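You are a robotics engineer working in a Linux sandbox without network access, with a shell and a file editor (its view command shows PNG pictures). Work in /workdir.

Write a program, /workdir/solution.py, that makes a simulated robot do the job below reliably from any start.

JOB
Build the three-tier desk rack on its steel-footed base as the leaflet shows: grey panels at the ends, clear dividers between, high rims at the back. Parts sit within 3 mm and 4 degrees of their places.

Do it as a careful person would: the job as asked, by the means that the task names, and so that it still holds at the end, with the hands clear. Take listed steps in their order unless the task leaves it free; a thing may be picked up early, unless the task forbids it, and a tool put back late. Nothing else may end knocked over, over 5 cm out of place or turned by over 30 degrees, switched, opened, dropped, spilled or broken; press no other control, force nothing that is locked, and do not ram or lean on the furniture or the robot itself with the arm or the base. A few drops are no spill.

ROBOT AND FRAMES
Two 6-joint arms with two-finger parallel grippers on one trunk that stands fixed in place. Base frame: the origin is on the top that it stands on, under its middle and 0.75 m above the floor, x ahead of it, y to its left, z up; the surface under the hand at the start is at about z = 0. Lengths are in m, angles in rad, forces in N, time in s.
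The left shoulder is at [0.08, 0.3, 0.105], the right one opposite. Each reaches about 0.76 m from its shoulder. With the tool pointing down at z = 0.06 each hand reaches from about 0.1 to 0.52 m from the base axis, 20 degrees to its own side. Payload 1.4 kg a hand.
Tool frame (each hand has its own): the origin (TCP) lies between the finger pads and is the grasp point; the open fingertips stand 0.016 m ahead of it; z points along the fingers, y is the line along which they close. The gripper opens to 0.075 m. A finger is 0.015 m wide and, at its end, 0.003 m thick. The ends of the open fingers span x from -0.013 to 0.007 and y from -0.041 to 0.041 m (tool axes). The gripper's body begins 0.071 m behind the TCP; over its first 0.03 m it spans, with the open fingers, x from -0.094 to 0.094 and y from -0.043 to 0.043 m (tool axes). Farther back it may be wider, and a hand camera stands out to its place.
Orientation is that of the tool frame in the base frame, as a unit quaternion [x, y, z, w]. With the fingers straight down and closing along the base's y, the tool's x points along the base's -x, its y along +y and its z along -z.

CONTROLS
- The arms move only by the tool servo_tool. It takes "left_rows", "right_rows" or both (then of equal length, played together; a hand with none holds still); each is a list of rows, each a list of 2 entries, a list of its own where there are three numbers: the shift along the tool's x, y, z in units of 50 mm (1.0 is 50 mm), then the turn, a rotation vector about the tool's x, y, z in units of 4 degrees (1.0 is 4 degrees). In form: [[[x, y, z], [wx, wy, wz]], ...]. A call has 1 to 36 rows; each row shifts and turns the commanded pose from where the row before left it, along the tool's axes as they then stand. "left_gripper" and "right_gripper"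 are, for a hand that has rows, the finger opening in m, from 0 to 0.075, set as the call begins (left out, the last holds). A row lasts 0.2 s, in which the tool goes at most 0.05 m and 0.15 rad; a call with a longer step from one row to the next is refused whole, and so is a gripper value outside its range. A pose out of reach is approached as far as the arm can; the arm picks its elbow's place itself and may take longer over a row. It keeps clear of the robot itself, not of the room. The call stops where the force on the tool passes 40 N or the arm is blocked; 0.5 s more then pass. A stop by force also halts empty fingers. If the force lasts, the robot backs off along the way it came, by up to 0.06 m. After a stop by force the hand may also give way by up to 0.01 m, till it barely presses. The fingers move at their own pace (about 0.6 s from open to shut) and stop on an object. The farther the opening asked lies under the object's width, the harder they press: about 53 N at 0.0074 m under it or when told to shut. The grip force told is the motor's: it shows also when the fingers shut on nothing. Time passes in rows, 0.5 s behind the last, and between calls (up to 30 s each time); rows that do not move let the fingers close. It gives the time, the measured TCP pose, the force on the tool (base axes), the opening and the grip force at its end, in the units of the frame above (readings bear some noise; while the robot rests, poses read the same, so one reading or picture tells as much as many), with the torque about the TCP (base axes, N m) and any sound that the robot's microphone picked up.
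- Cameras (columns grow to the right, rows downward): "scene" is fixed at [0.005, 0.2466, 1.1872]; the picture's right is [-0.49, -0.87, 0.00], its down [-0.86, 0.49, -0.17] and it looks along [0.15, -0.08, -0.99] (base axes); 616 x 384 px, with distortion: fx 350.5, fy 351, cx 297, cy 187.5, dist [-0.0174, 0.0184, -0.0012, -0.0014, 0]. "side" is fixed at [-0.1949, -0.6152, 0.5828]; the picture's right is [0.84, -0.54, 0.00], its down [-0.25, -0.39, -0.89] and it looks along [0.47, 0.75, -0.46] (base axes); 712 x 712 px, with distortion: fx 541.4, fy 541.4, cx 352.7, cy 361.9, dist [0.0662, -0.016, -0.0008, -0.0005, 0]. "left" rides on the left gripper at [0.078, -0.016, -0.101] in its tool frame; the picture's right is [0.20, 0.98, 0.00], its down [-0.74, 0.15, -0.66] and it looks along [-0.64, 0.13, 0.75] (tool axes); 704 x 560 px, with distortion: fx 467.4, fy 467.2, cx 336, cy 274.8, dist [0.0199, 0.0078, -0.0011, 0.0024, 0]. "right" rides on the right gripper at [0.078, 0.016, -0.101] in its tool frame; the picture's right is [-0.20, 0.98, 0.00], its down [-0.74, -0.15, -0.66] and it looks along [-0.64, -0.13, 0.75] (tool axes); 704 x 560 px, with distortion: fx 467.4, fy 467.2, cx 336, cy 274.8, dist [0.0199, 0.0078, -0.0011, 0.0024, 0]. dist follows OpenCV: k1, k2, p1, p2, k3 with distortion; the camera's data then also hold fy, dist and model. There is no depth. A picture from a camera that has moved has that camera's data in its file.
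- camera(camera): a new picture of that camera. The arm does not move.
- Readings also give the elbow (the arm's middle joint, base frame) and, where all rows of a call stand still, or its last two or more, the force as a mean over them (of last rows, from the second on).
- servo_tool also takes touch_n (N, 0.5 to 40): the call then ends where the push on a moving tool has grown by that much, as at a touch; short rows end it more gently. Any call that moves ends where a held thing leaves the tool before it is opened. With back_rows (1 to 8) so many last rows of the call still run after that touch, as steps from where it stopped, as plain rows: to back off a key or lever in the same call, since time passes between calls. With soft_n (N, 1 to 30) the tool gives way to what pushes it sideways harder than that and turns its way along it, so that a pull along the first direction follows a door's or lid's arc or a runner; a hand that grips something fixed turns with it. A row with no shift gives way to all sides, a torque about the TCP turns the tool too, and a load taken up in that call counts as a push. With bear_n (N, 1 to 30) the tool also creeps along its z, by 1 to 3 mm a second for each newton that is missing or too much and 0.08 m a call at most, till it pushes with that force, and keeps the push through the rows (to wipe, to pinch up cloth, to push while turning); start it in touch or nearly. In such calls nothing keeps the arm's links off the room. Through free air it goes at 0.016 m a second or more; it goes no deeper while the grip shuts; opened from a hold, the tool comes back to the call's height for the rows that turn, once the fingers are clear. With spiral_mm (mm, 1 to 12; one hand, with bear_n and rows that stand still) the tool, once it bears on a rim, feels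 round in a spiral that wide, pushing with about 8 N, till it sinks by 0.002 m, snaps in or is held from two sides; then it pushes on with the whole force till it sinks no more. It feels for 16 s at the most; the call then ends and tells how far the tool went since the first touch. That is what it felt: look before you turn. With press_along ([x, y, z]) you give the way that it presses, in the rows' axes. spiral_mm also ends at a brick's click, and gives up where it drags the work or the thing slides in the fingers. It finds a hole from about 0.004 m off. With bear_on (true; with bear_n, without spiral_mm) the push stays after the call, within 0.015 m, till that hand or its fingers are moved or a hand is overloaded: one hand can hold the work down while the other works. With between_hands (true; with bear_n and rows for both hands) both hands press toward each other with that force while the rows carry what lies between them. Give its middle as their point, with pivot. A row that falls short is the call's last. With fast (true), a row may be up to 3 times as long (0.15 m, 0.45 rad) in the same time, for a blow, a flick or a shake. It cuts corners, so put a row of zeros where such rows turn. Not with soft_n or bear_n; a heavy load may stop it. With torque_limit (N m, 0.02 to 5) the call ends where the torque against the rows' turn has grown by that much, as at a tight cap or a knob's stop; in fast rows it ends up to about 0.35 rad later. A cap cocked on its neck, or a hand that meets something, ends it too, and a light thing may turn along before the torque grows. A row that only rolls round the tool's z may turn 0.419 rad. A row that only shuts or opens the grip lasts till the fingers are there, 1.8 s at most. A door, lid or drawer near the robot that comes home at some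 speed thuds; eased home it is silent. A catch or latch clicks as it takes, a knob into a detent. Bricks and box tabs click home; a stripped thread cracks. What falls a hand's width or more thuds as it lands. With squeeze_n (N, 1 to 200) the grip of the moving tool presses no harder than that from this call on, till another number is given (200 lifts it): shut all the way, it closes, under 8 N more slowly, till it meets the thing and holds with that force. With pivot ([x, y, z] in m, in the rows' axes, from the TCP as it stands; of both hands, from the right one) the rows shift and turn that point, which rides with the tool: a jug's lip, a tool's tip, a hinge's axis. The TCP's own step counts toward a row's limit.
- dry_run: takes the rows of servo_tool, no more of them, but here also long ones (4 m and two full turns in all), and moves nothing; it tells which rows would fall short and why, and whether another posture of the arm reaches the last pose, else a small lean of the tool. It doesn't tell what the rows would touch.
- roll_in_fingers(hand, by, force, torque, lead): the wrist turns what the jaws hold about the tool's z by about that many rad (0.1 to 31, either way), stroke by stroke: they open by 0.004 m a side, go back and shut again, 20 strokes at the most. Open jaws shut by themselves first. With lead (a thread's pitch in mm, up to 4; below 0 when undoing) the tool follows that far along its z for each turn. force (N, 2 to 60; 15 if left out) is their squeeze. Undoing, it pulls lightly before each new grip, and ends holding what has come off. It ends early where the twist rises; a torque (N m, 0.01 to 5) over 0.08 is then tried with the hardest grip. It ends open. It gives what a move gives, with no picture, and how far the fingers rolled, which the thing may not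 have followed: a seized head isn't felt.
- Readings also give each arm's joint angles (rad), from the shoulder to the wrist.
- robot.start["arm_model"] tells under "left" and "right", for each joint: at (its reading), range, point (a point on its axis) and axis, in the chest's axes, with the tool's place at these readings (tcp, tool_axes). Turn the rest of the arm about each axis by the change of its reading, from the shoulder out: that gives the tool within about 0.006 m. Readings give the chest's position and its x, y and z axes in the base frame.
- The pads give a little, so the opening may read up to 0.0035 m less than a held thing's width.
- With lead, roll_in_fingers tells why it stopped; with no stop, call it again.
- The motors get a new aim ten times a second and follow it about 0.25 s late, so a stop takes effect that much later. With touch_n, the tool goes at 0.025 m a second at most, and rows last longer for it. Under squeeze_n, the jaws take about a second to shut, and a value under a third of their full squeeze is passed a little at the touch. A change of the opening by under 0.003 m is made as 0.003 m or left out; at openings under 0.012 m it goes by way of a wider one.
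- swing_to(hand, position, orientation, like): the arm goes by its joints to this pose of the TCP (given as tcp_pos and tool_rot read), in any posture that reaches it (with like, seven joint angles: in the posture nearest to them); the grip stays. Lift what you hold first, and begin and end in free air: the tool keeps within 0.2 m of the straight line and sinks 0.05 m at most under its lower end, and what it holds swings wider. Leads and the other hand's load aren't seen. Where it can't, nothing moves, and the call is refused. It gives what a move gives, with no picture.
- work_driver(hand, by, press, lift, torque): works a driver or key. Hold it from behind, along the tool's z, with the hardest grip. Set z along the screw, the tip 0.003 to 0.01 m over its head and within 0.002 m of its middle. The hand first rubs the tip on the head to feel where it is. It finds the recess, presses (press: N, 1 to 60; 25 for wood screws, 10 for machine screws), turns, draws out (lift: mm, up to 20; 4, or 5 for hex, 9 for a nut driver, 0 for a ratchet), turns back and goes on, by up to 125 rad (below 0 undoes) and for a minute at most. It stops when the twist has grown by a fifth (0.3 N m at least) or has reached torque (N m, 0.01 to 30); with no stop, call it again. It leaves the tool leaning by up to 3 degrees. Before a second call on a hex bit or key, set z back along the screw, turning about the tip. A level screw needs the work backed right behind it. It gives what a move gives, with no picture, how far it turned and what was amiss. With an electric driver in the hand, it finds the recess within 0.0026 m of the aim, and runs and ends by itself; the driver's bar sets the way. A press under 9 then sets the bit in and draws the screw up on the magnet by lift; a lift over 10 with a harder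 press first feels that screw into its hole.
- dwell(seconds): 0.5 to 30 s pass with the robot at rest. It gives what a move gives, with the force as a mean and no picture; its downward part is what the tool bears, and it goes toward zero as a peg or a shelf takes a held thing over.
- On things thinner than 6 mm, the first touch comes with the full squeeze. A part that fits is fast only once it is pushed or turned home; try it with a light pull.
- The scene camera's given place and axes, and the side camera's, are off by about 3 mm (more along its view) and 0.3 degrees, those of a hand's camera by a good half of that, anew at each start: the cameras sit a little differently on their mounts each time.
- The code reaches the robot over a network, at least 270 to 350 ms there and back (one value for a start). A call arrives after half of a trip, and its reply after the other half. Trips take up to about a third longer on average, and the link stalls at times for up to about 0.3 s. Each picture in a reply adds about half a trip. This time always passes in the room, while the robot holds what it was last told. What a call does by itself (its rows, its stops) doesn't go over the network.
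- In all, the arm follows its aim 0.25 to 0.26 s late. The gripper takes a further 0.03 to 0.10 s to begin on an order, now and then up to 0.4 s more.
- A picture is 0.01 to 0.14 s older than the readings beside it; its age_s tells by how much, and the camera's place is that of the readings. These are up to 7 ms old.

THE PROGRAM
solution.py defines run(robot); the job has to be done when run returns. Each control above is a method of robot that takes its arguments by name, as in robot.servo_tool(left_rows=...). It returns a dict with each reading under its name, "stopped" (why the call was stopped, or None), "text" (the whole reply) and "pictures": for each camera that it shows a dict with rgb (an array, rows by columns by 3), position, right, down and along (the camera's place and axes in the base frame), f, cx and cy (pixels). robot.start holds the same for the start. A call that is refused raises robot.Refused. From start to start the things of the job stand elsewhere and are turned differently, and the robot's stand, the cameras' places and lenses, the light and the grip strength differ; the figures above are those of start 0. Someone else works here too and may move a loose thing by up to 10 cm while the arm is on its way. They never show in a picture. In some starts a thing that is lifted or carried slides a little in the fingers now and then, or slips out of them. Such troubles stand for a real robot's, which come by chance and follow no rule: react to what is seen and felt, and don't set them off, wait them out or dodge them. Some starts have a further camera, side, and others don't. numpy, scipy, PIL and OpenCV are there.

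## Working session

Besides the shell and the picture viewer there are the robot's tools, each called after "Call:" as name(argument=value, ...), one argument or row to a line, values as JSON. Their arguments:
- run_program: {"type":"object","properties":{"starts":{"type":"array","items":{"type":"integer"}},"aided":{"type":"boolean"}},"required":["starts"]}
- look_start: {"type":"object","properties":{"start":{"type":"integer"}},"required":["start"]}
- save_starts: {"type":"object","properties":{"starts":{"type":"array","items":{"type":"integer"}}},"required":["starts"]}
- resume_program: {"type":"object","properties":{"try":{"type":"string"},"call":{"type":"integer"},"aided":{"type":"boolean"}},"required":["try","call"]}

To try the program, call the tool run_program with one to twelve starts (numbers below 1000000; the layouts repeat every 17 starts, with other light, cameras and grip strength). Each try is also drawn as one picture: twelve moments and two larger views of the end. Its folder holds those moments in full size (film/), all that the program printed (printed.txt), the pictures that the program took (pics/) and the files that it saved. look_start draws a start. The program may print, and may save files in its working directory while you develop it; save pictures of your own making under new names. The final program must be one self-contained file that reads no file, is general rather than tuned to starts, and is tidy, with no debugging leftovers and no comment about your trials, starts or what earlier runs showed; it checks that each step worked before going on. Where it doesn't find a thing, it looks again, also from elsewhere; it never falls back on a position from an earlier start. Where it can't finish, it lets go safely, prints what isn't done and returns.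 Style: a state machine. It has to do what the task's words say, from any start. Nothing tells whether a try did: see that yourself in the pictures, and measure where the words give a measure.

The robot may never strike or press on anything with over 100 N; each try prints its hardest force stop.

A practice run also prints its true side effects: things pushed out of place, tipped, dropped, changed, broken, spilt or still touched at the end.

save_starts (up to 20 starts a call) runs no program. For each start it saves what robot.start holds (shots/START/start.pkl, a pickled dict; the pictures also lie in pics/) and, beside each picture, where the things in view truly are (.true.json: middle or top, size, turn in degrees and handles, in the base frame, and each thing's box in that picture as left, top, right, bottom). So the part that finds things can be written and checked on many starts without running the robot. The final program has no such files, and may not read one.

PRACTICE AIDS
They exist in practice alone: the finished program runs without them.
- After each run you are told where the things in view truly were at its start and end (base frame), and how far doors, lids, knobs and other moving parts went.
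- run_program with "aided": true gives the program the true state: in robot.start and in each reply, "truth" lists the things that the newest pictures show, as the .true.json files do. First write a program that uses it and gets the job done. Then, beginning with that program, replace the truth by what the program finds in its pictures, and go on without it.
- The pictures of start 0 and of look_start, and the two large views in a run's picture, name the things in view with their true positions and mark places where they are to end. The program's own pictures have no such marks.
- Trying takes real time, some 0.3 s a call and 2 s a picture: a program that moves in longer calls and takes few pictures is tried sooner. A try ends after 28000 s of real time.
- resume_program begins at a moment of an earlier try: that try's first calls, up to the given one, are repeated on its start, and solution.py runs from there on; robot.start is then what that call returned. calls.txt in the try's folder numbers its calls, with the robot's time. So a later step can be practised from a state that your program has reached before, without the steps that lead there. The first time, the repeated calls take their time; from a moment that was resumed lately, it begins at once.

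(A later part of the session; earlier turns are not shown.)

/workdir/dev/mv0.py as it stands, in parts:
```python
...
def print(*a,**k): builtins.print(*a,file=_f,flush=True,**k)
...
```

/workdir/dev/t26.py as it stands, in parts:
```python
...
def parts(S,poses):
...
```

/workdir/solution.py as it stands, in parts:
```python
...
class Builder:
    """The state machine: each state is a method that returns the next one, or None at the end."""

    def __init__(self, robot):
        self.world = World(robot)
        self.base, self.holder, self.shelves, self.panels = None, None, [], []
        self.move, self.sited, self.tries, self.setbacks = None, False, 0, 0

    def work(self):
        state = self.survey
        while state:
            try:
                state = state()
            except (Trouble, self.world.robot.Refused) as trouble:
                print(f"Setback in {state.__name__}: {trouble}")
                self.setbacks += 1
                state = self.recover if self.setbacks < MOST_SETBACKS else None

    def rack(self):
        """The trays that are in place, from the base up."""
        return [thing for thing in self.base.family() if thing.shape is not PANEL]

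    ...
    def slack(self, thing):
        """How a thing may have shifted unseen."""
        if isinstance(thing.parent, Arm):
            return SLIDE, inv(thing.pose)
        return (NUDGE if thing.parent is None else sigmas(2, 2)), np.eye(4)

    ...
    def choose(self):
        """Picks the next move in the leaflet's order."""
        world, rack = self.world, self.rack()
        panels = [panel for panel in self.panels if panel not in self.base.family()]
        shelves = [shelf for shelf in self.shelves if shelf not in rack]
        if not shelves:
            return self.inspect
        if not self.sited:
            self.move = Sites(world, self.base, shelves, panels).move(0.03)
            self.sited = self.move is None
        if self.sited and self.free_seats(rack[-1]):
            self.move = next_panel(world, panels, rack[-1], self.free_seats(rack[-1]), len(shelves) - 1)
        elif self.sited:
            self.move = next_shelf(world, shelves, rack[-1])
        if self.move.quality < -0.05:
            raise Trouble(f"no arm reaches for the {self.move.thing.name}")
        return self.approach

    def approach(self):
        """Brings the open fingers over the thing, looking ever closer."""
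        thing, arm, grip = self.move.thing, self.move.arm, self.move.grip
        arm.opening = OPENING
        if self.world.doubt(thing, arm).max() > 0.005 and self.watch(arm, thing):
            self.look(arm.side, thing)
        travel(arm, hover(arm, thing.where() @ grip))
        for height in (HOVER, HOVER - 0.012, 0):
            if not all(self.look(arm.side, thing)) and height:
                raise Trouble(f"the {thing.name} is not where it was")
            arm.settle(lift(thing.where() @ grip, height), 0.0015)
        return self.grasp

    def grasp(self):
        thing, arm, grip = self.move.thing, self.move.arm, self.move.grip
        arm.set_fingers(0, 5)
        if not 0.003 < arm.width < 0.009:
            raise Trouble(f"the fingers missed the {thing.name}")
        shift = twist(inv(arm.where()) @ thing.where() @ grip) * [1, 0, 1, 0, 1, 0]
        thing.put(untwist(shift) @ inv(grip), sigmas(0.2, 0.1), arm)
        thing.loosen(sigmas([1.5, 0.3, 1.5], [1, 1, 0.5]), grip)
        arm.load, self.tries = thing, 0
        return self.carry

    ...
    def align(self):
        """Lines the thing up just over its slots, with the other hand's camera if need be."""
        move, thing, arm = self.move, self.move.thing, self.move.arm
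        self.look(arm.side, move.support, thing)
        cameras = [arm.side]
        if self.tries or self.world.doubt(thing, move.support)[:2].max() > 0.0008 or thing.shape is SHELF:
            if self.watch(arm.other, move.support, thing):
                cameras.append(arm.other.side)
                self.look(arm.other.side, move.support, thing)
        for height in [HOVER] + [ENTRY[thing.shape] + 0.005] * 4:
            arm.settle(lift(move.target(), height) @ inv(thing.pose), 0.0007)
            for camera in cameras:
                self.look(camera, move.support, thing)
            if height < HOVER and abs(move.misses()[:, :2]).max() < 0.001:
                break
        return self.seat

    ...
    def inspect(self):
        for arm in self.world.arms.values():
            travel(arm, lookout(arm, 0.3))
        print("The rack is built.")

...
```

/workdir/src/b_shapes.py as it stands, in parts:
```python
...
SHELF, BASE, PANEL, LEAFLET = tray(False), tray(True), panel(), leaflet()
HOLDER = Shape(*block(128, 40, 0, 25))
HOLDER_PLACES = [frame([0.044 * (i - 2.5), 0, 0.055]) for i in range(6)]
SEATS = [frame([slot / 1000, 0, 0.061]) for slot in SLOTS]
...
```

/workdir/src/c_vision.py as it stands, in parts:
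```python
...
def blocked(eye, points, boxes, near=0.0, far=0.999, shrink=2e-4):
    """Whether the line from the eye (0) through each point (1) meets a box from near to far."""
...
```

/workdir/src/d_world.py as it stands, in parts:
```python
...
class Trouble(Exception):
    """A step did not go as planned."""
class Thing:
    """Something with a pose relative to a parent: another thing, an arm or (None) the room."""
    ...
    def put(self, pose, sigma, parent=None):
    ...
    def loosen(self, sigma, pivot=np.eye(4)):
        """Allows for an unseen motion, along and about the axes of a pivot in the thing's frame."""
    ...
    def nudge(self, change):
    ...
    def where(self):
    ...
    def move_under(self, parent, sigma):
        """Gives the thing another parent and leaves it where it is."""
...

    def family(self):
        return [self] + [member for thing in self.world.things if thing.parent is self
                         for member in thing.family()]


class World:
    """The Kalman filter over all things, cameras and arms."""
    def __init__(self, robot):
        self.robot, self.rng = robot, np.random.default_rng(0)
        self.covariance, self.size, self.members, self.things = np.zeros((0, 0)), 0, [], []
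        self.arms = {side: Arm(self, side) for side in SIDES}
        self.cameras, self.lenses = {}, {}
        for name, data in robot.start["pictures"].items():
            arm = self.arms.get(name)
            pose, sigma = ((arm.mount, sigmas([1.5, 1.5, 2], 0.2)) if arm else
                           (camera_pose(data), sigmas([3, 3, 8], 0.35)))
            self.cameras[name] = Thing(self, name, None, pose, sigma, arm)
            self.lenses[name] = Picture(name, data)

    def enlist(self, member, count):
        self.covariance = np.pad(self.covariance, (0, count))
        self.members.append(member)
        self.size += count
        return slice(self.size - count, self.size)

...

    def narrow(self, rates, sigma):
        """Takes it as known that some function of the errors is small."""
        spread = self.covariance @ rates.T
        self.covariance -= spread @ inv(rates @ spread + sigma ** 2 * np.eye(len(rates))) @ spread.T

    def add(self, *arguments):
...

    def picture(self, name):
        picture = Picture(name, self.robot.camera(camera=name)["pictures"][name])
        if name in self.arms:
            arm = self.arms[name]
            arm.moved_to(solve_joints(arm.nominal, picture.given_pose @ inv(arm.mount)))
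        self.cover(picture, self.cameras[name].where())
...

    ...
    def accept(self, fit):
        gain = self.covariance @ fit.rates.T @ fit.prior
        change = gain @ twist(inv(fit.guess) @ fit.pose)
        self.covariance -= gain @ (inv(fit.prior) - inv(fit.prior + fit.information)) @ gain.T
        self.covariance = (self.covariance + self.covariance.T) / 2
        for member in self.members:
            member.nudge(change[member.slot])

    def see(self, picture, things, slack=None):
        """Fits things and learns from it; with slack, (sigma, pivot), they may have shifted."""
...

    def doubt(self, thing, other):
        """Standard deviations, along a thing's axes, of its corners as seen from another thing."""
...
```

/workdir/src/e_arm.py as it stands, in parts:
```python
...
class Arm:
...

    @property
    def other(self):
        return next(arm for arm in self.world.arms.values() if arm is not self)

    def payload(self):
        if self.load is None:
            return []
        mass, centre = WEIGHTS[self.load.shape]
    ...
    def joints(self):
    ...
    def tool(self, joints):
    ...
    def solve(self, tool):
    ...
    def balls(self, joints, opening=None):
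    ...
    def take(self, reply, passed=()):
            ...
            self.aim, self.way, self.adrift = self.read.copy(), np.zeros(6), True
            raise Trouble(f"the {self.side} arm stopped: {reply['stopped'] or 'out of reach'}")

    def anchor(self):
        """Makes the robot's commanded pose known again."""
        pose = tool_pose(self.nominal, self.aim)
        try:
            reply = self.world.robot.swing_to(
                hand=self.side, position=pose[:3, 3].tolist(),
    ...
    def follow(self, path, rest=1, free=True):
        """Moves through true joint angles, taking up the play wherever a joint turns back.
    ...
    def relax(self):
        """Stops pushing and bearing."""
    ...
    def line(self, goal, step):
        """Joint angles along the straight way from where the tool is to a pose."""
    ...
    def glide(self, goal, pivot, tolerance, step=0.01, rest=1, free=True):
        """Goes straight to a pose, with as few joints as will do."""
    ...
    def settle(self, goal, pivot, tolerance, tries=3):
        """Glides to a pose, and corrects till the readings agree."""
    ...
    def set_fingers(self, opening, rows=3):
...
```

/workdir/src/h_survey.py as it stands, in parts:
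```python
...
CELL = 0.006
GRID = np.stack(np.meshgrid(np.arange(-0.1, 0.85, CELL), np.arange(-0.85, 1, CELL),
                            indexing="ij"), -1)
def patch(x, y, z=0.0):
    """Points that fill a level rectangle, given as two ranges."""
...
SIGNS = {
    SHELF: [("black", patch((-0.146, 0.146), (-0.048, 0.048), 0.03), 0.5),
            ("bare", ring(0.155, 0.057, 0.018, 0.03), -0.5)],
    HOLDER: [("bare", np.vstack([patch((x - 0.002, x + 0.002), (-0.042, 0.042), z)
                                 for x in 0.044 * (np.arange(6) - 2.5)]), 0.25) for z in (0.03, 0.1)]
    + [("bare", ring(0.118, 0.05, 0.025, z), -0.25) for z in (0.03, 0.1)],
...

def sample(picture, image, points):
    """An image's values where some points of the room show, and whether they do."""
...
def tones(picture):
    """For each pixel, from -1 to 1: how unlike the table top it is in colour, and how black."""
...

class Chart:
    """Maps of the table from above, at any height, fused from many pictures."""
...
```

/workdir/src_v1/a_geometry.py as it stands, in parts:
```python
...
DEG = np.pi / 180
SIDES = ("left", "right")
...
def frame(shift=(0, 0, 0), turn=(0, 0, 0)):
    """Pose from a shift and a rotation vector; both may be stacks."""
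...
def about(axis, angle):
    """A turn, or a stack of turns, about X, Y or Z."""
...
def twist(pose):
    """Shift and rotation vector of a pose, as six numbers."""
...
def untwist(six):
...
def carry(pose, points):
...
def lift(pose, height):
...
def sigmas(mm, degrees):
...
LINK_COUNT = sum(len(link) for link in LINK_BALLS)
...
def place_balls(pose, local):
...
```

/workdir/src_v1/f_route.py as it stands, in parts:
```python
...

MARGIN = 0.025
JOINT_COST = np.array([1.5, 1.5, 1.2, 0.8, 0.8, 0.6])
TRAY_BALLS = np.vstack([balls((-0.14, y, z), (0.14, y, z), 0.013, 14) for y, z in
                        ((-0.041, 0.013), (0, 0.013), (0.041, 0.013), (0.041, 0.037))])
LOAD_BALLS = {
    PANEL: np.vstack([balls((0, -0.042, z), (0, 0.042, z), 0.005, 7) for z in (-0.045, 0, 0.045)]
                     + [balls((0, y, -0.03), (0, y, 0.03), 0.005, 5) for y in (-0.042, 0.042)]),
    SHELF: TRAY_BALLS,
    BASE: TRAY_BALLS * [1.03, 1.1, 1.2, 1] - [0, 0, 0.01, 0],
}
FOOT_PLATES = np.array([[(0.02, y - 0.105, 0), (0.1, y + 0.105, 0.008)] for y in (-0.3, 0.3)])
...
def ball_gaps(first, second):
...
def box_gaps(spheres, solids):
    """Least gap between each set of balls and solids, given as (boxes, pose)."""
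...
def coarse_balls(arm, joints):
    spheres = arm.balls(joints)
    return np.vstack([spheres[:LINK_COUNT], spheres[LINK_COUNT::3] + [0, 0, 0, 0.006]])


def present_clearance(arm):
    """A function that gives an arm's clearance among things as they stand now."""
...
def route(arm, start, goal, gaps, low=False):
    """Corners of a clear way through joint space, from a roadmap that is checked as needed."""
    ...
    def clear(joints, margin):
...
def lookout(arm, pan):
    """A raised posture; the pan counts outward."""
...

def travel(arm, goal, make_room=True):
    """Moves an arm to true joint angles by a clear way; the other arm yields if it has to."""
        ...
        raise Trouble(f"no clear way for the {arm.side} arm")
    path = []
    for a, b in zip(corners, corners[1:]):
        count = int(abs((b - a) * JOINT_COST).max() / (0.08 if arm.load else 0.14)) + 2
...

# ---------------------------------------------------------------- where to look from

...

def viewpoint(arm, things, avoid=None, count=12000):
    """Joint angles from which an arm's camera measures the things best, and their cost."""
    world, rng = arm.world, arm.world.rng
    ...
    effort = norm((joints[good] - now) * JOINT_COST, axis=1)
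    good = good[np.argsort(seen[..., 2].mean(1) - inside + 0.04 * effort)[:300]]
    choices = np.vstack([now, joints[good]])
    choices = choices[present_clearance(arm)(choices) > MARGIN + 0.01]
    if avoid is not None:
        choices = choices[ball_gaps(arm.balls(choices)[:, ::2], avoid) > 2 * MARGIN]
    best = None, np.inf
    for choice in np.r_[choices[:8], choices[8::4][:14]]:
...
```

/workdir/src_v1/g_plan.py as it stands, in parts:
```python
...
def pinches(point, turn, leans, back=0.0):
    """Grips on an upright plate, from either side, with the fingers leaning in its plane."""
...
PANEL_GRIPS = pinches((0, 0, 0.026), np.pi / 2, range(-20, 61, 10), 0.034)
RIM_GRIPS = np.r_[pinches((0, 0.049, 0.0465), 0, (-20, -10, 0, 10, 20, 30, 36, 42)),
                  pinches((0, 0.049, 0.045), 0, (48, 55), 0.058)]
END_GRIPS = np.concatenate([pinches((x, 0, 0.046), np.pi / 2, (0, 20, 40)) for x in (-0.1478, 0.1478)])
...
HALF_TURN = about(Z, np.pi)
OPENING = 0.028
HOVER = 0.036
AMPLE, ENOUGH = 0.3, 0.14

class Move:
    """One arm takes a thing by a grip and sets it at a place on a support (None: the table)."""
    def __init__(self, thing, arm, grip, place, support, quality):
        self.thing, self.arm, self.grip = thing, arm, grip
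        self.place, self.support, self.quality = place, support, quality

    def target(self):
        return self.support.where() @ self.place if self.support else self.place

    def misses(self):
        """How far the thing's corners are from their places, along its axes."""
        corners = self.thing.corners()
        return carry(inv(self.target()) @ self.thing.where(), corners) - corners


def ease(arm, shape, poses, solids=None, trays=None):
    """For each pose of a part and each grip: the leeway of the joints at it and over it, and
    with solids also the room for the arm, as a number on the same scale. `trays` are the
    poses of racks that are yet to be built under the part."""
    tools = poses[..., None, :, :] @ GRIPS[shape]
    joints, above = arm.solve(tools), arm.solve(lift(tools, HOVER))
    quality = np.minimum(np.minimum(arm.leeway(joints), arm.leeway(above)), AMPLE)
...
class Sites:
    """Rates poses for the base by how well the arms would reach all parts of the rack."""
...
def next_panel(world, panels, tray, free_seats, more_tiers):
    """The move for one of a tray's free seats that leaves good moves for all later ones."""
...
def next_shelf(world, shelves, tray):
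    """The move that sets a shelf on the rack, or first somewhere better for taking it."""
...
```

```bash
cd /workdir && python - <<'E'
s=open('src/h_survey.py').read()
a=s.index('class Chart:')
s=s[:a]+'''def cell_gaps(solids, height):
    return box_gaps(np.dstack([GRID, np.tile([height, 0], GRID.shape[:2] + (1,))])[..., None, :], solids)


class Chart:
    """Maps of the table from above, at any height, fused from many pictures."""

    def __init__(self, pictures):
        self.views = [(picture, tones(picture)) for picture in pictures]
        self.layers, self.scores = {}, {}

    def layer(self, height):
        """A cell is empty if any picture shows the table through it, and 0 if none shows it."""
        if height not in self.layers:
            points = np.dstack([GRID, np.full(GRID.shape[:2], height)])
            values, shown = map(np.array, zip(*[sample(*view, points) for view in self.views]))
            shown &= cell_gaps([(FOOT_PLATES, np.eye(4))], 0) > 0.005
            bare = np.where(shown, values[..., 0], 1).min(0) * shown.any(0)
            black = (values[..., 1] * shown).sum(0) / np.maximum(shown.sum(0), 1)
            self.layers[height] = {"bare": bare, "black": np.minimum(bare, black),
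                                   "pale": np.minimum(bare, 0.5 - black)}
        return self.layers[height]

    def match(self, signs, yaw):
        total = 0
        for tone, points, weight in signs:
            cells = np.round(carry(about(Z, yaw), points)[:, :2] / CELL).astype(int)
            reach = abs(cells).max()
            kernel = np.zeros((2 * reach + 1,) * 2, np.float32)
            np.add.at(kernel, tuple((cells + reach).T), weight / len(points))
            total += cv2.filter2D(np.float32(self.layer(points[0, 2])[tone]), -1, kernel,
                                  borderType=cv2.BORDER_CONSTANT)
        return total

    def find(self, shape, others):
        """The likeliest pose of a shape on the table, away from other things; and its score."""
        shape = SHELF if shape is BASE else shape
        yaws = np.arange(-180, 180 if shape is LEAFLET else 0, 3) * DEG
        if shape not in self.scores:
            self.scores[shape] = np.array([self.match(SIGNS[shape], yaw) for yaw in yaws])
        solids = [(other.shape.boxes, other.where()) for other in others]
        scores = self.scores[shape] * (cell_gaps(solids, 0.015) > 0.035)
        k, i, j = np.unravel_index(scores.argmax(), scores.shape)
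        return frame(np.r_[GRID[i, j], 0], yaws[k] * Z), scores.max()


def tint(world, picture, thing, points, screens, far):
    """Sum and count of how unlike the table some points of a thing look, leaving out those
    whose line of sight, drawn out so far, meets a screen."""
    points = carry(thing.where(), points)
    values, shown = sample(picture, tones(picture)[..., 0], points)
    for screen in screens:
        back = inv(screen.where())
        shown &= ~blocked((back @ picture.eye)[:3, 3], carry(back, points), screen.shape.boxes,
                          far=far, shrink=-0.0015)
    return np.array([values[shown].sum(), shown.sum()])
'''
s=s.replace("def tint(world, picture,","def tint(picture,")
s=s.replace('''def sample(picture''','''LEDGE = np.vstack([patch((-0.15, 0.15), (y, y)) for y in (-0.0555, 0.0555)]
                  + [patch((x, x), (-0.05, 0.05)) for x in (-0.1535, 0.1535)])
PANEL_FACE = carry(about(Y, np.pi / 2), patch((-0.036, 0.018), (-0.034, 0.034)))


def sample(picture''').replace("}\n\n\nLEDGE","}\nLEDGE")
open('src/h_survey.py','w').write(s)

s=open('src/f_route.py').read()
a=s.index('def travel(arm');b=s.index('    path = []\n    for a, b in zip(corners')
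s=s[:a]+'''def make_room(arm, goal):
    """Raises the other arm aside, clear of where an arm is and where it is going."""
    taken = np.vstack([coarse_balls(arm, joints) for joints in np.linspace(arm.joints(), goal, 5)])
    choices = np.array([lookout(arm.other, pan) for pan in (0.3, 0.7, 1.1, 1.5, -0.2)])
    gaps = [min(ball_gaps(coarse_balls(arm.other, joints), taken), 0.08) for joints in choices]
    travel(arm.other, choices[np.argmax(gaps)], yielding=True)


def travel(arm, goal, yielding=False):
    """Moves an arm to true joint angles by a clear way; the other arm yields if it has to."""
    low = arm.load is not None and arm.load.shape is BASE
    leads = not yielding and arm.other.load is None
    near = ball_gaps(coarse_balls(arm, goal), coarse_balls(arm.other, arm.other.joints())) < 0.06
    corners = None if near and leads else route(arm, arm.joints(), goal, present_clearance(arm), low)
    if corners is None and leads:
        make_room(arm, goal)
        corners = route(arm, arm.joints(), goal, present_clearance(arm), low)
    if corners is None:
        raise Trouble(f"no clear way for the {arm.side} arm")
'''+s[b:]
s=s.replace('''    return np.vstack([spheres[:LINK_COUNT], spheres[LINK_COUNT::3] + [0, 0, 0, 0.006]])
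''','''    held = [place_balls(arm.tool(joints) @ arm.load.pose, LOAD_BALLS[arm.load.shape][::2])
            ] if arm.load else []
    return np.vstack([spheres[:LINK_COUNT], spheres[LINK_COUNT::3] + [0, 0, 0, 0.006]] + held)
''')
s=s.replace('''    if avoid is not None:
        choices = choices[ball_gaps(arm.balls(choices)[:, ::2], avoid) > 2 * MARGIN]
''','').replace("def viewpoint(arm, things, avoid=None, count=12000):","def viewpoint(arm, things, afresh=False, count=12000):")
s=s.replace('''    choices = np.vstack([now, joints[good]])
''','''    choices = joints[good[effort[np.searchsorted(fair, good)] > 0.7]] if afresh else np.vstack([now, joints[good]])
''') if False else s
s=s.replace('''    good = good[np.argsort(seen[..., 2].mean(1) - inside + 0.04 * effort)[:300]]
    choices = np.vstack([now, joints[good]])
''','''    order = np.argsort(seen[..., 2].mean(1) - inside + 0.04 * effort + afresh * (effort < 0.8))
    choices = np.vstack([now] * (not afresh) + [joints[good[order[:300]]]])
''')
s=s.replace('''"""Joint angles from which an arm's camera measures the things best, and their cost."""''','''"""Joint angles from which an arm's camera measures the things best, and their cost;
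    `afresh` asks for another place than the present one."""''')
open('src/f_route.py','w').write(s)

s=open('src/g_plan.py').read()
s=s.replace("HOVER = 0.036\n","HOVER = {PANEL: 0.046, SHELF: 0.032, BASE: 0.032}\n").replace("lift(tools, HOVER)","lift(tools, HOVER[shape])")
s=s.replace('''RIM_GRIPS = np.r_[pinches((0, 0.049, 0.0465), 0, (-20, -10, 0, 10, 20, 30, 36, 42)),
                  pinches((0, 0.049, 0.045), 0, (48, 55), 0.058)]''','''RIM_GRIPS = pinches((0, 0.049, 0.0465), 0, (-20, -10, 0, 10, 20, 30, 36, 42))''')
open('src/g_plan.py','w').write(s)
E
dev/build.sh dev/dbg.py && cd dev && export OMP_NUM_THREADS=1 OPENBLAS_NUM_THREADS=1 && (python t24.py 0 > /tmp/a 2>&1 & python t24.py 1 > /tmp/b 2>&1; wait; sort -n /tmp/a /tmp/b)
```

```text
 0 (0.24 0.21  101) R0.17 -> (0.29 0.19  174) l 0.30 10s | l20 0.15 r30 0.19 r40 0.20 [l30 0.28] r60 0.22 r50 0.27 r40 0.28 [l10 0.23 stage] [l42 0.19] 11s
 1 (0.21 0.11  -79) R0.23 -> (0.23 0.05  143) r 0.19 10s | r10 0.22 r10 0.22 r20 0.28 [l30 0.28] r60 0.26 r30 0.27 r30 0.27 [l42 0.22] 11s
 2 (0.23 0.36  -84) R0.18 -> (0.32 0.26  157) l 0.30 8s | r50 0.16 l10 0.17 r50 0.27 [l30 0.28] r60 0.21 r60 0.26 r60 0.27 [l0 0.17 stage gx147] [l42 0.28] 9s
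 3 (0.29 0.24  136) R0.27 -> (0.30 0.19  145) l 0.30 9s | r60 0.26 r30 0.26 r40 0.28 [l30 0.28] r60 0.26 r60 0.26 r50 0.27 [l42 0.28] 9s
 4 (0.24 0.13  -70) R0.24 -> (0.22 0.04  -31) l 0.30 11s | r10 0.22 r10 0.22 r20 0.28 [l30 0.28] r60 0.26 r30 0.26 r40 0.28 [l42 0.28] 11s
 5 (0.25 0.03   82) R0.25 -> (0.24 0.04  130) l 0.30 12s | r30 0.27 r20 0.28 r20 0.28 [l20 0.17] r30 0.24 r50 0.27 r30 0.28 [l42 0.28] 12s
 6 (0.27 0.21  -92) R0.07 -> (0.21 0.10   -7) l 0.30 10s | l30 0.27 r20 0.28 r20 0.28 [l0 0.30 stage] [l30 0.28] r60 0.26 r40 0.28 r40 0.28 [l20 0.17 stage gx147] [l42 0.03] 12s
 7 (0.26 0.35   73) R0.19 -> (0.32 0.26  156) l 0.20 10s | l20 0.17 r50 0.17 r50 0.27 [l30 0.28] r60 0.21 r60 0.27 r60 0.27 [l42 0.28] 11s
 8 (0.23 0.20   82) R0.21 -> (0.28 0.14  -15) l 0.21 11s | r20 0.19 r30 0.21 r20 0.21 [l30 0.28] r60 0.26 r60 0.26 r40 0.28 [l10 0.29 stage] [l42 0.28] 12s
 9 (0.27 -0.12  -91) R0.25 -> (0.24 -0.03  -33) r 0.30 11s | r20 0.28 r20 0.28 r10 0.29 [l30 0.28] r60 0.26 r60 0.26 r40 0.28 [l10 0.26 stage] [l42 0.28] 12s
10 (0.22 -0.09 -177) R0.23 -> (0.21 -0.13  -49) r 0.30 8s | r10 0.28 r10 0.29 r10 0.29 [l0 0.30 stage] [l30 0.28] r40 0.26 r50 0.27 r40 0.28 [r42 0.28 stage] [l42 0.27] 10s
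11 (0.28 0.21 -147) R0.27 -> (0.30 0.19  143) l 0.30 7s | r60 0.26 r30 0.27 r50 0.27 [l30 0.28] r60 0.26 r60 0.26 r50 0.27 [l42 0.28] 7s
12 (0.24 0.04   57) R0.26 -> (0.24 0.04  129) l 0.30 13s | r30 0.27 r20 0.28 r20 0.28 [l20 0.29] r30 0.24 r50 0.27 r30 0.28 [l42 0.28] 13s
13 (0.20 0.16   83) R0.24 -> (0.23 0.01  -23) r 0.22 5s | r10 0.24 r10 0.26 r20 0.28 [l20 0.26] r60 0.26 r30 0.26 r30 0.28 [l42 0.24] 6s
14 (0.33 -0.14  -92) R0.15 -> (0.42 -0.13  162) r 0.29 7s | r40 0.22 r30 0.27 r20 0.29 [r30 0.28] r60 0.19 r60 0.26 r40 0.28 [l0 0.29 stage] [r42 0.14] 9s
15 (0.29 0.20 -104) R0.13 -> (0.16 0.01   67) l 0.30 8s | r0 0.13 l20 0.07 r0 0.15 [l40 0.16 stage gx147] [l36 0.20] l20 -0.13 l10 -0.14 l40 -0.10 [l0 0.30 stage] [l42 0.14] 10s
16 (0.35 0.32  -93) R0.07 -> (0.37 0.40   60) l 0.30 5s | l30 0.27 l20 0.28 l20 0.28 [l0 0.16 stage gx147] [l30 0.28] l60 0.14 l40 0.24 l50 0.27 [l40 0.16 stage gx147] [l42 0.15] 7s
```

```bash
cd /workdir && python - <<'E'
s=open('src/d_world.py').read()
s=s.replace('''    def family(self):
        return [self] + [member for thing in self.world.things if thing.parent is self
                         for member in thing.family()]
''','''    def rest(self):
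        """Takes it as known that the thing stands level on the table."""
        height = self.pose[2, 3] + self.corners()[0, 2]
        miss = np.r_[-height, np.cross(Z, self.pose[2, :3])[:2]]
        scale = np.array([1, 0.2, 0.2])
        self.world.narrow(np.eye(self.world.size)[self.slot][2:5] * scale[:, None], 0.0004, miss * scale)

    def family(self):
        return [self] + [member for thing in self.world.parts if thing.parent is self
                         for member in thing.family()]
''')
s=s.replace('''        self.covariance, self.size, self.members, self.things = np.zeros((0, 0)), 0, [], []
''','''        self.covariance, self.size, self.members = np.zeros((0, 0)), 0, []
        self.parts, self.lost = [], []
''')
s=s.replace('''    def enlist(self, member, count):''','''    @property
    def things(self):
        """The parts whose places are known."""
        missing = [member for thing in self.lost for member in thing.family()]
        return [thing for thing in self.parts if thing not in missing]

    def enlist(self, member, count):''')
a=s.index('    def narrow(');b=s.index('    def picture(self')
s=s[:a]+'''    def correct(self, change):
        self.covariance = (self.covariance + self.covariance.T) / 2
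        for member in self.members:
            member.nudge(change[member.slot])

    def narrow(self, rates, sigma, miss=(0, 0, 0)):
        """Takes it as known, give or take sigma, what three functions of the errors come to."""
        spread = self.covariance @ rates.T
        gain = spread @ inv(rates @ spread + sigma ** 2 * np.eye(3))
        self.covariance -= gain @ spread.T
        self.correct(gain @ miss)

    def add(self, *arguments):
        self.parts.append(Thing(self, *arguments))
        return self.parts[-1]

'''+s[b:]
s=s.replace('''        change = gain @ twist(inv(fit.guess) @ fit.pose)
        self.covariance -= gain @ (inv(fit.prior) - inv(fit.prior + fit.information)) @ gain.T
        self.covariance = (self.covariance + self.covariance.T) / 2
        for member in self.members:
            member.nudge(change[member.slot])
''','''        self.covariance -= gain @ (inv(fit.prior) - inv(fit.prior + fit.information)) @ gain.T
        self.correct(gain @ twist(inv(fit.guess) @ fit.pose))
''')
open('src/d_world.py','w').write(s)

s=open('src/e_arm.py').read()
s=s.replace('''            raise Trouble(f"the {self.side} arm stopped: {reply['stopped'] or 'out of reach'}")
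''','''            raise Trouble(f"the {self.side} arm stopped: {reply['stopped'] or 'out of reach'}")
        if self.load and not self.pinches():
            raise Trouble(f"the {self.load.name} has left the fingers")

    def pinches(self):
        return 0.003 < self.width < 0.009
''')
open('src/e_arm.py','w').write(s)

s=open('src/f_route.py').read()
a=s.index('def make_room(arm');b=s.index('# ---------------------------------------------------------------- where to look from')
s=s[:a]+'''def go(arm, goal):
    """Moves an arm to true joint angles if there is a clear way, and tells whether there was."""
    low = arm.load is not None and arm.load.shape is BASE
    corners, path = route(arm, arm.joints(), goal, present_clearance(arm), low), []
    if corners is None:
        return False
    for a, b in zip(corners, corners[1:]):
        count = int(abs((b - a) * JOINT_COST).max() / (0.08 if arm.load else 0.14)) + 2
        share = np.arange(1, count + 1)[:, None] / count
        path += list(a + (b - a) * (share - 0.13 * np.sin(2 * np.pi * share)))
    if norm(goal - arm.joints()) > 0.005:
        arm.follow(path, rest=2)
    return True


def go_lookout(arm, pan):
    goal = lookout(arm, pan)
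    return present_clearance(arm)(goal[None])[0] > MARGIN and go(arm, goal)


def make_room(arm, goal):
    """Raises the other arm aside, clear of where an arm is and where it is going."""
    taken = np.vstack([coarse_balls(arm, joints) for joints in np.linspace(arm.joints(), goal, 5)])

    def room(pan):
        return min(ball_gaps(coarse_balls(arm.other, lookout(arm.other, pan)), taken), 0.08)

    pans = sorted((0.3, 0.7, 1.1, 1.5, -0.2), key=room, reverse=True)
    return arm.other.load is None and any(go_lookout(arm.other, pan) for pan in pans)


def travel(arm, goal):
    """Moves an arm to true joint angles; the other arm yields if it has to."""
    gap = ball_gaps(coarse_balls(arm, goal), coarse_balls(arm.other, arm.other.joints()))
    if not (gap > 0.06 and go(arm, goal) or make_room(arm, goal) and go(arm, goal)):
        raise Trouble(f"no clear way for the {arm.side} arm")


def hover(arm, tool, shape):
    """Joint angles over a pose of the tool, as high as the arm gets with ease."""
    joints = arm.solve(lift(tool, np.linspace(0.07, HOVER[shape], 5)))
    leeway, gaps = arm.leeway(joints), present_clearance(arm)(joints)
    if not leeway.max() > -0.1:
        raise Trouble(f"the {arm.side} arm cannot reach")
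    return joints[(np.minimum(leeway, 0.15) + 5 * np.minimum(gaps, 0.02)).argmax()]


def rise(arm, shape):
    """Lifts the tool straight up, as far as it goes with ease."""
    heights = np.arange(0.07, 0.005, -0.006)
    leeway = arm.leeway(arm.solve(lift(arm.where(), heights)))
    merit = np.where(heights < HOVER[shape], np.minimum(leeway, -0.06), np.minimum(leeway, 0.15))
    arm.follow(arm.line(lift(arm.where(), heights[merit.argmax()]), 0.006), free=False)


'''+s[b:]
s=s.replace("MARGIN = 0.025\n","MARGIN = 0.025\nHOVER = {PANEL: 0.046, SHELF: 0.032, BASE: 0.032}\n")
open('src/f_route.py','w').write(s)

s=open('src/g_plan.py').read()
s=s.replace("HOVER = {PANEL: 0.046, SHELF: 0.032, BASE: 0.032}\n","")
s=s.replace('''        self.place, self.support, self.quality = place, support, quality

''','''        self.place, self.support, self.quality = place, support, quality
        self.origin = thing.pose, thing.parent

    def undone(self):
        return Move(self.thing, self.arm, self.grip, *self.origin, self.quality)

''')
s=s.replace('''        return carry(inv(self.target()) @ self.thing.where(), corners) - corners
''','''        return carry(inv(self.target()) @ self.thing.where(), corners) - corners

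    def made(self):
        miss = twist(inv(self.target()) @ self.thing.where())
        return (norm(miss[:3]) < 0.003 and norm(miss[3:]) < 4 * DEG
                and self.misses()[:, 2].max() < 0.004)
''')
open('src/g_plan.py','w').write(s)
E
cat > src/i_machine.py <<'E'


# ---------------------------------------------------------------- the job

NUDGE = sigmas([10, 10, 0], [0, 0, 3])
SLIDE = sigmas([3, 0.1, 3], [0.7, 4, 0.3])
CHARTED = sigmas([12, 12, 5], [0.3, 0.3, 4])
ROUGHLY = sigmas(1.5, 1)
ENTRY = {PANEL: 0.0157, SHELF: 0.008}
LEADING_EDGE = {PANEL: frame(-0.049 * Z), SHELF: np.eye(4), BASE: np.eye(4)}
CLOSELY = {PANEL: sigmas([0.8, 1.2, 2], [1, 1.2, 0.8]), SHELF: sigmas([0.8, 1, 2], [1, 0.6, 0.4]),
           BASE: sigmas(2, 1)}
WIGGLE = np.array([(2.5, 0), (-2.5, 0), (-2.5, -2), (4.5, -2), (4.5, 1), (-4.5, 1), (0, 0)]) / 1000
RAISED = np.array([0, -0.25, 1.65, 1.35, 0, 0])
MOST_TRIES, MOST_SETBACKS = 4, 12


class Builder:
    """The state machine: each state is a method that returns the next one, or None at the end."""

    def __init__(self, robot):
        self.world = world = World(robot)
        self.trays = [world.add("shelf", SHELF, np.eye(4), CHARTED) for _ in range(3)]
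        self.holder = world.add("holder", HOLDER, np.eye(4), CHARTED)
        self.leaflet = world.add("leaflet", LEAFLET, np.eye(4), CHARTED)
        self.panels = [world.add("panel", PANEL, place, sigmas([0.7, 0.7, 0.3], [0.4, 0.8, 0.4]),
                                 self.holder) for place in HOLDER_PLACES]
        world.lost = self.trays + [self.holder, self.leaflet]
        self.tints = {thing: np.zeros(2) for thing in self.trays + self.panels}
        self.base, self.unverified, self.sited = None, [], False
        self.move, self.tries, self.setbacks = None, 0, 0

    def work(self):
        state = self.begin
        while state:
            try:
                state = state()
            except (Trouble, self.world.robot.Refused) as trouble:
                print(f"Setback in {state.__name__}: {trouble}")
                self.setbacks += 1
                state = self.recover if self.setbacks < MOST_SETBACKS else self.give_up

    # ------------------------------------------------------------ how things stand

    def rack(self):
        """The trays that are in place, from the base up."""
        return [thing for thing in self.base.family() if thing.shape is not PANEL]

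    def free_seats(self, tray):
        taken = [panel.pose[0, 3] for panel in self.panels if panel.parent is tray]
        return [i for i, seat in enumerate(SEATS) if all(abs(x - seat[0, 3]) > 0.03 for x in taken)]

    def free_arms(self):
        return [arm for arm in self.world.arms.values() if arm.load is None]

    def lose(self, thing):
        """Forgets where a thing is, and raises the alarm."""
        thing.move_under(None, CHARTED)
        self.world.lost.append(thing)
        raise Trouble(f"the {thing.name} is not where it should be")

    # ------------------------------------------------------------ looking

    def look(self, name, *wanted):
        """Takes a picture and learns from it; tells whether the wanted things are there."""
        picture = self.world.picture(name)
        return self.study(picture, [thing for thing in wanted if thing])

    def study(self, picture, wanted=(), ignored=None):
        for thing in self.world.things:
            alone = thing in wanted and len(thing.family()) == 1
            if thing.parent is None and not alone and thing is not ignored:
                self.world.see(picture, thing.family(), self.slack(thing) if thing in wanted else None)
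        found = [self.world.see(picture, [thing], self.slack(thing)) for thing in wanted]
        picture.eye = self.world.cameras[picture.name].where()
        return all(found)

    def slack(self, thing):
        """How a thing may have shifted unseen."""
        if isinstance(thing.parent, Arm):
            return SLIDE, inv(thing.pose)
        return (NUDGE if thing.parent is None else sigmas(2, 2)), np.eye(4)

    def watch(self, arms, things, afresh=False):
        """Takes one of the arms to where its camera sees the things best, and returns it."""
        views = sorted(((*viewpoint(arm, things, afresh), arm) for arm in arms), key=lambda v: v[1])
        return next((arm for joints, _, arm in views if joints is not None and go(arm, joints)), None)

    def confirm(self, thing):
        """Looks for a thing from up to two good places."""
        for afresh in (False, True):
            arm = self.watch(self.free_arms(), [thing], afresh)
            if arm and self.look(arm.side, thing):
                return True
        return False

    def face(self, thing, pictures):
        """Turns a tray half round if it fits the pictures better so; tells how clear that is."""
        scores = []
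        for _ in range(2):
            thing.put(thing.pose @ HALF_TURN, CHARTED)
            scores.append(sum(self.world.fit(picture, thing.family()).score for picture in pictures))
        if scores[0] > scores[1]:
            thing.put(thing.pose @ HALF_TURN, CHARTED)
        return abs(scores[0] - scores[1])

    def chart(self, wanted, pictures):
        """Gives each wanted thing its likeliest place, if the pictures show one."""
        world, chart = self.world, Chart(pictures)
        fixed = [picture for picture in pictures if picture.name not in SIDES]
        world.lost = list(wanted)
        for thing in wanted:
            pose, score = chart.find(thing.shape, world.things)
            if score > 0.35:
                world.lost.remove(thing)
                thing.put(lift(pose, 0.004), CHARTED)
                if thing in self.trays:
                    self.face(thing, fixed)
                else:
                    thing.rest()
                for picture in fixed:
                    world.see(picture, thing.family())

    def examine(self, thing, afresh):
        """Takes a close picture of a thing; tells whether that settles what it is."""
        members = thing.family()
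        arm = self.watch(self.free_arms(), members[1:] if thing is self.holder else [thing], afresh)
        if arm is None:
            return False
        picture = self.world.picture(arm.side)
        self.study(picture, ignored=thing)
        sure = thing is self.holder or self.face(thing, [picture]) > 0.05
        if not self.world.see(picture, members, (NUDGE, np.eye(4))):
            return False
        picture.eye = self.world.cameras[arm.side].where()
        if thing is not self.holder:
            self.tints[thing] += tint(picture, thing, LEDGE, self.world.things, 0.999)
            return sure
        for panel in members[1:]:
            others = [other for other in members[1:] if other is not panel]
            self.tints[panel] += tint(picture, panel, PANEL_FACE, others, 9)
        return all(self.tints[panel][1] > 20 for panel in members[1:])

    # ------------------------------------------------------------ handling

    def held_at(self, height, aside=(0, 0)):
        """Arguments for a glide that brings the held thing to a height over its place."""
        thing = self.move.thing
        pose = lift(self.move.target() @ frame(np.r_[aside, 0]), height)
        return pose @ inv(thing.pose), thing.pose @ LEADING_EDGE[thing.shape], CLOSELY[thing.shape]

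    def push(self, depth):
        """Lowers the held thing straight down, and aims so far under its place."""
        move, thing, arm = self.move, self.move.thing, self.move.arm
        goal = lift(arm.where(), -move.misses()[:, 2].mean() - depth)
        arm.glide(goal, *self.held_at(0)[1:], step=0.003, rest=2, free=False)
        thing.loosen(0.2 * SLIDE, inv(thing.pose))

    # ------------------------------------------------------------ states

    def begin(self):
        """Draws both hands up and back from whatever may stand around them."""
        for arm in self.world.arms.values():
            arm.follow(np.linspace(arm.joints(), RAISED, 10)[1:], rest=0, free=False)
        return self.survey

    def survey(self):
        """Looks over the whole table for what has no known place: with the fixed cameras while
        the arms swing aside, then with the hands' cameras."""
        world, wanted, pictures = self.world, list(self.world.lost), []
        for pan in (1.2, -0.55):
            for arm in self.free_arms():
                go_lookout(arm, pan)
            pictures += [world.picture(name) for name in world.cameras if name not in SIDES]
        self.chart(wanted, pictures)
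        for arm, pan in itertools.product(self.free_arms(), (-0.55, 0.35, 1.2)):
            if go_lookout(arm, pan):
                pictures.append(world.picture(arm.side))
                world.bear_on(pictures[-1])
                self.study(pictures[-1])
        self.chart(wanted, pictures)
        self.unverified += [thing for thing in wanted if thing not in self.unverified + [self.leaflet]]
        if world.lost:
            raise Trouble(f"the {world.lost[0].name} is nowhere to be seen")
        return self.identify

    def identify(self):
        """Finds out how each tray is turned, which is the base, and which panels are clear."""
        while self.unverified:
            thing = self.unverified[0]
            if not any(self.examine(thing, afresh) for afresh in (False, True, True)):
                self.lose(thing)
            self.unverified.pop(0)
        if self.base is None:
            shade = {thing: total / max(count, 1) for thing, (total, count) in self.tints.items()}
            self.base = max(self.trays, key=shade.get)
            self.base.name, self.base.shape = "base", BASE
            for rank, panel in enumerate(sorted(self.panels, key=shade.get)):
                panel.grey = rank >= 2
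                panel.name = "grey panel" if panel.grey else "clear divider"
        for tray in self.trays:
            if tray.parent is None:
                tray.rest()
        return self.choose

    def choose(self):
        """Picks the next move in the leaflet's order."""
        world, rack, self.tries = self.world, self.rack(), 0
        panels = [panel for panel in self.panels if panel not in self.base.family()]
        shelves = [shelf for shelf in self.trays if shelf not in rack]
        if self.move and self.move.arm.load:
            return self.carry
        if not shelves:
            return self.finish
        if not self.sited:
            self.move = Sites(world, self.base, shelves, panels).move(0.03)
            self.sited = self.move is None
        if self.sited and self.free_seats(rack[-1]):
            self.move = next_panel(world, panels, rack[-1], self.free_seats(rack[-1]), len(shelves) - 1)
        elif self.sited:
            self.move = next_shelf(world, shelves, rack[-1])
        if self.move.quality < -0.15:
            raise Trouble(f"no arm reaches for the {self.move.thing.name}")
        return self.approach

    def approach(self):
        """Brings the open fingers round the thing, looking on the way."""
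        thing, arm, grip = self.move.thing, self.move.arm, self.move.grip
        arm.opening = OPENING
        if self.world.doubt(thing, arm).max() > 0.008 and self.watch([arm], [thing]):
            self.look(arm.side, thing)
        travel(arm, hover(arm, thing.where() @ grip, thing.shape))
        if not self.look(arm.side, thing):
            raise Trouble(f"the {thing.name} is not where it was")
        arm.glide(lift(thing.where() @ grip, HOVER[thing.shape] - 0.005), np.eye(4), ROUGHLY)
        self.look(arm.side, thing)
        arm.settle(thing.where() @ grip, np.eye(4), ROUGHLY)
        return self.grasp

    def grasp(self):
        thing, arm, grip = self.move.thing, self.move.arm, self.move.grip
        arm.set_fingers(0, 5)
        if not arm.pinches():
            raise Trouble(f"the fingers missed the {thing.name}")
        shift = twist(inv(arm.where()) @ thing.where() @ grip) * [1, 0, 1, 0, 1, 0]
        thing.put(untwist(shift) @ inv(grip), sigmas(0.2, 0.1), arm)
        thing.loosen(sigmas([1.5, 0.3, 1.5], [1, 1, 0.5]), grip)
        arm.load = thing
        rise(arm, thing.shape)
        return self.carry

    def carry(self):
        """Looks how the thing hangs in the fingers, and brings it over its place."""
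        move, thing, arm = self.move, self.move.thing, self.move.arm
        self.look(arm.side, thing)
        travel(arm, hover(arm, self.held_at(0)[0], thing.shape))
        thing.loosen(0.15 * SLIDE, inv(thing.pose))
        return self.align if move.support else self.set_down

    def set_down(self):
        """Sets a tray on the table."""
        self.look(self.move.arm.side, self.move.thing)
        self.move.arm.settle(*self.held_at(0.012), tries=2)
        self.push(0.005)
        return self.release

    def align(self):
        """Lines the thing up just over its slots, with the other hand's camera if need be."""
        move, thing, arm = self.move, self.move.thing, self.move.arm
        cameras, seen = [arm.side], self.look(arm.side, move.support, thing)
        if self.tries or not seen or self.world.doubt(thing, move.support)[:2].max() > 0.002:
            if self.watch([arm.other], [move.support, thing], self.tries > 1):
                cameras.append(arm.other.side)
                seen |= self.look(arm.other.side, move.support, thing)
        if not seen:
            raise Trouble(f"the {thing.name} and the {move.support.name} are not both in sight")
        for _ in range(5):
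            near = abs(move.misses()[::2, :2]).max() < 0.005
            arm.settle(*self.held_at(ENTRY[thing.shape] + 0.006 if near else HOVER[thing.shape]))
            for camera in cameras:
                self.look(camera, move.support, thing)
            if near and (abs(move.misses()[::2, :2]) < [0.0013, 0.002]).all():
                break
        return self.seat

    def seat(self):
        """Feels the thing into its slots and pushes it home."""
        move, thing, arm = self.move, self.move.thing, self.move.arm
        entry = ENTRY[thing.shape]
        arm.glide(*self.held_at(entry - 0.006), step=0.003, rest=2, free=False)
        if move.misses()[:, 2].mean() > entry - 0.003:
            tools = np.array([self.held_at(entry - 0.007, aside)[0] for aside in WIGGLE])
            arm.follow(arm.solve(tools).repeat(3, 0), free=False)
        for depth in (0.005, 0.012):
            if move.misses()[:, 2].mean() > entry - 0.003:
                break
            self.push(depth)
            self.look(arm.side, move.support, thing)
            if move.misses()[:, 2].max() < 0.003:
                break
        if move.misses()[:, 2].max() < entry - 0.003:
            return self.release
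        self.tries += 1
        if self.tries >= MOST_TRIES:
            raise Trouble(f"the {thing.name} does not go in")
        arm.glide(lift(arm.where(), 0.02), np.eye(4), ROUGHLY, step=0.005, free=False)
        return self.align

    def release(self):
        move, thing, arm = self.move, self.move.thing, self.move.arm
        thing.move_under(move.support, sigmas(1.5, 1))
        if not move.support:
            thing.rest()
        arm.load, self.sited = None, True
        arm.relax()
        arm.set_fingers(OPENING)
        rise(arm, thing.shape)
        return self.check

    def check(self):
        """Looks whether the thing has stayed where it was put; if it sits badly, takes it again."""
        move, thing = self.move, self.move.thing
        if self.look(move.arm.side, move.support, thing) and (move.made() or not move.support):
            return self.choose
        if not self.confirm(thing):
            self.lose(thing)
        if move.made() or not move.support:
            return self.choose
        self.tries += 1
        if self.tries >= MOST_TRIES:
            raise Trouble(f"the {thing.name} does not sit well")
        return self.approach

    def finish(self):
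        for arm in self.world.arms.values():
            go_lookout(arm, 0.3)
        print("The rack is built.")

    def recover(self):
        """Gets clear after a setback, and finds out what has changed."""
        move = self.move
        if move and not self.world.lost:
            thing, arm = move.thing, move.arm
            if arm.load and not arm.pinches():
                arm.load = None
                thing.move_under(None, sigmas(5, 3))
            if not arm.load:
                arm.set_fingers(OPENING)
            if present_clearance(arm)(arm.joints()[None])[0] < 0.01:
                rise(arm, thing.shape)
            for suspect in filter(None, [move.support, None if arm.load else thing]):
                if not self.confirm(suspect):
                    self.lose(suspect)
        if any(thing.shape is PANEL for thing in self.world.lost):
            return self.give_up
        return self.survey if self.world.lost else self.identify

    def give_up(self):
        print("Not done.")


def run(robot):
    Builder(robot).work()
E
python - <<'E'
s=open('/workdir/src/d_world.py').read()
s=s.replace('''    def doubt(self, thing, other):''','''    def bear_on(self, picture):
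        """Finds a camera's bearings from all things on the table at once."""
        things = [thing for thing in self.things if not isinstance(thing.parent, Arm)]
        if things:
            fit = self.fit(picture, things, (sigmas(4, 0.7), np.eye(4)))
            if fit.found():
                self.accept(fit)

    def doubt(self, thing, other):''')
open('/workdir/src/d_world.py','w').write(s)
E
```

```text
(no output)
```

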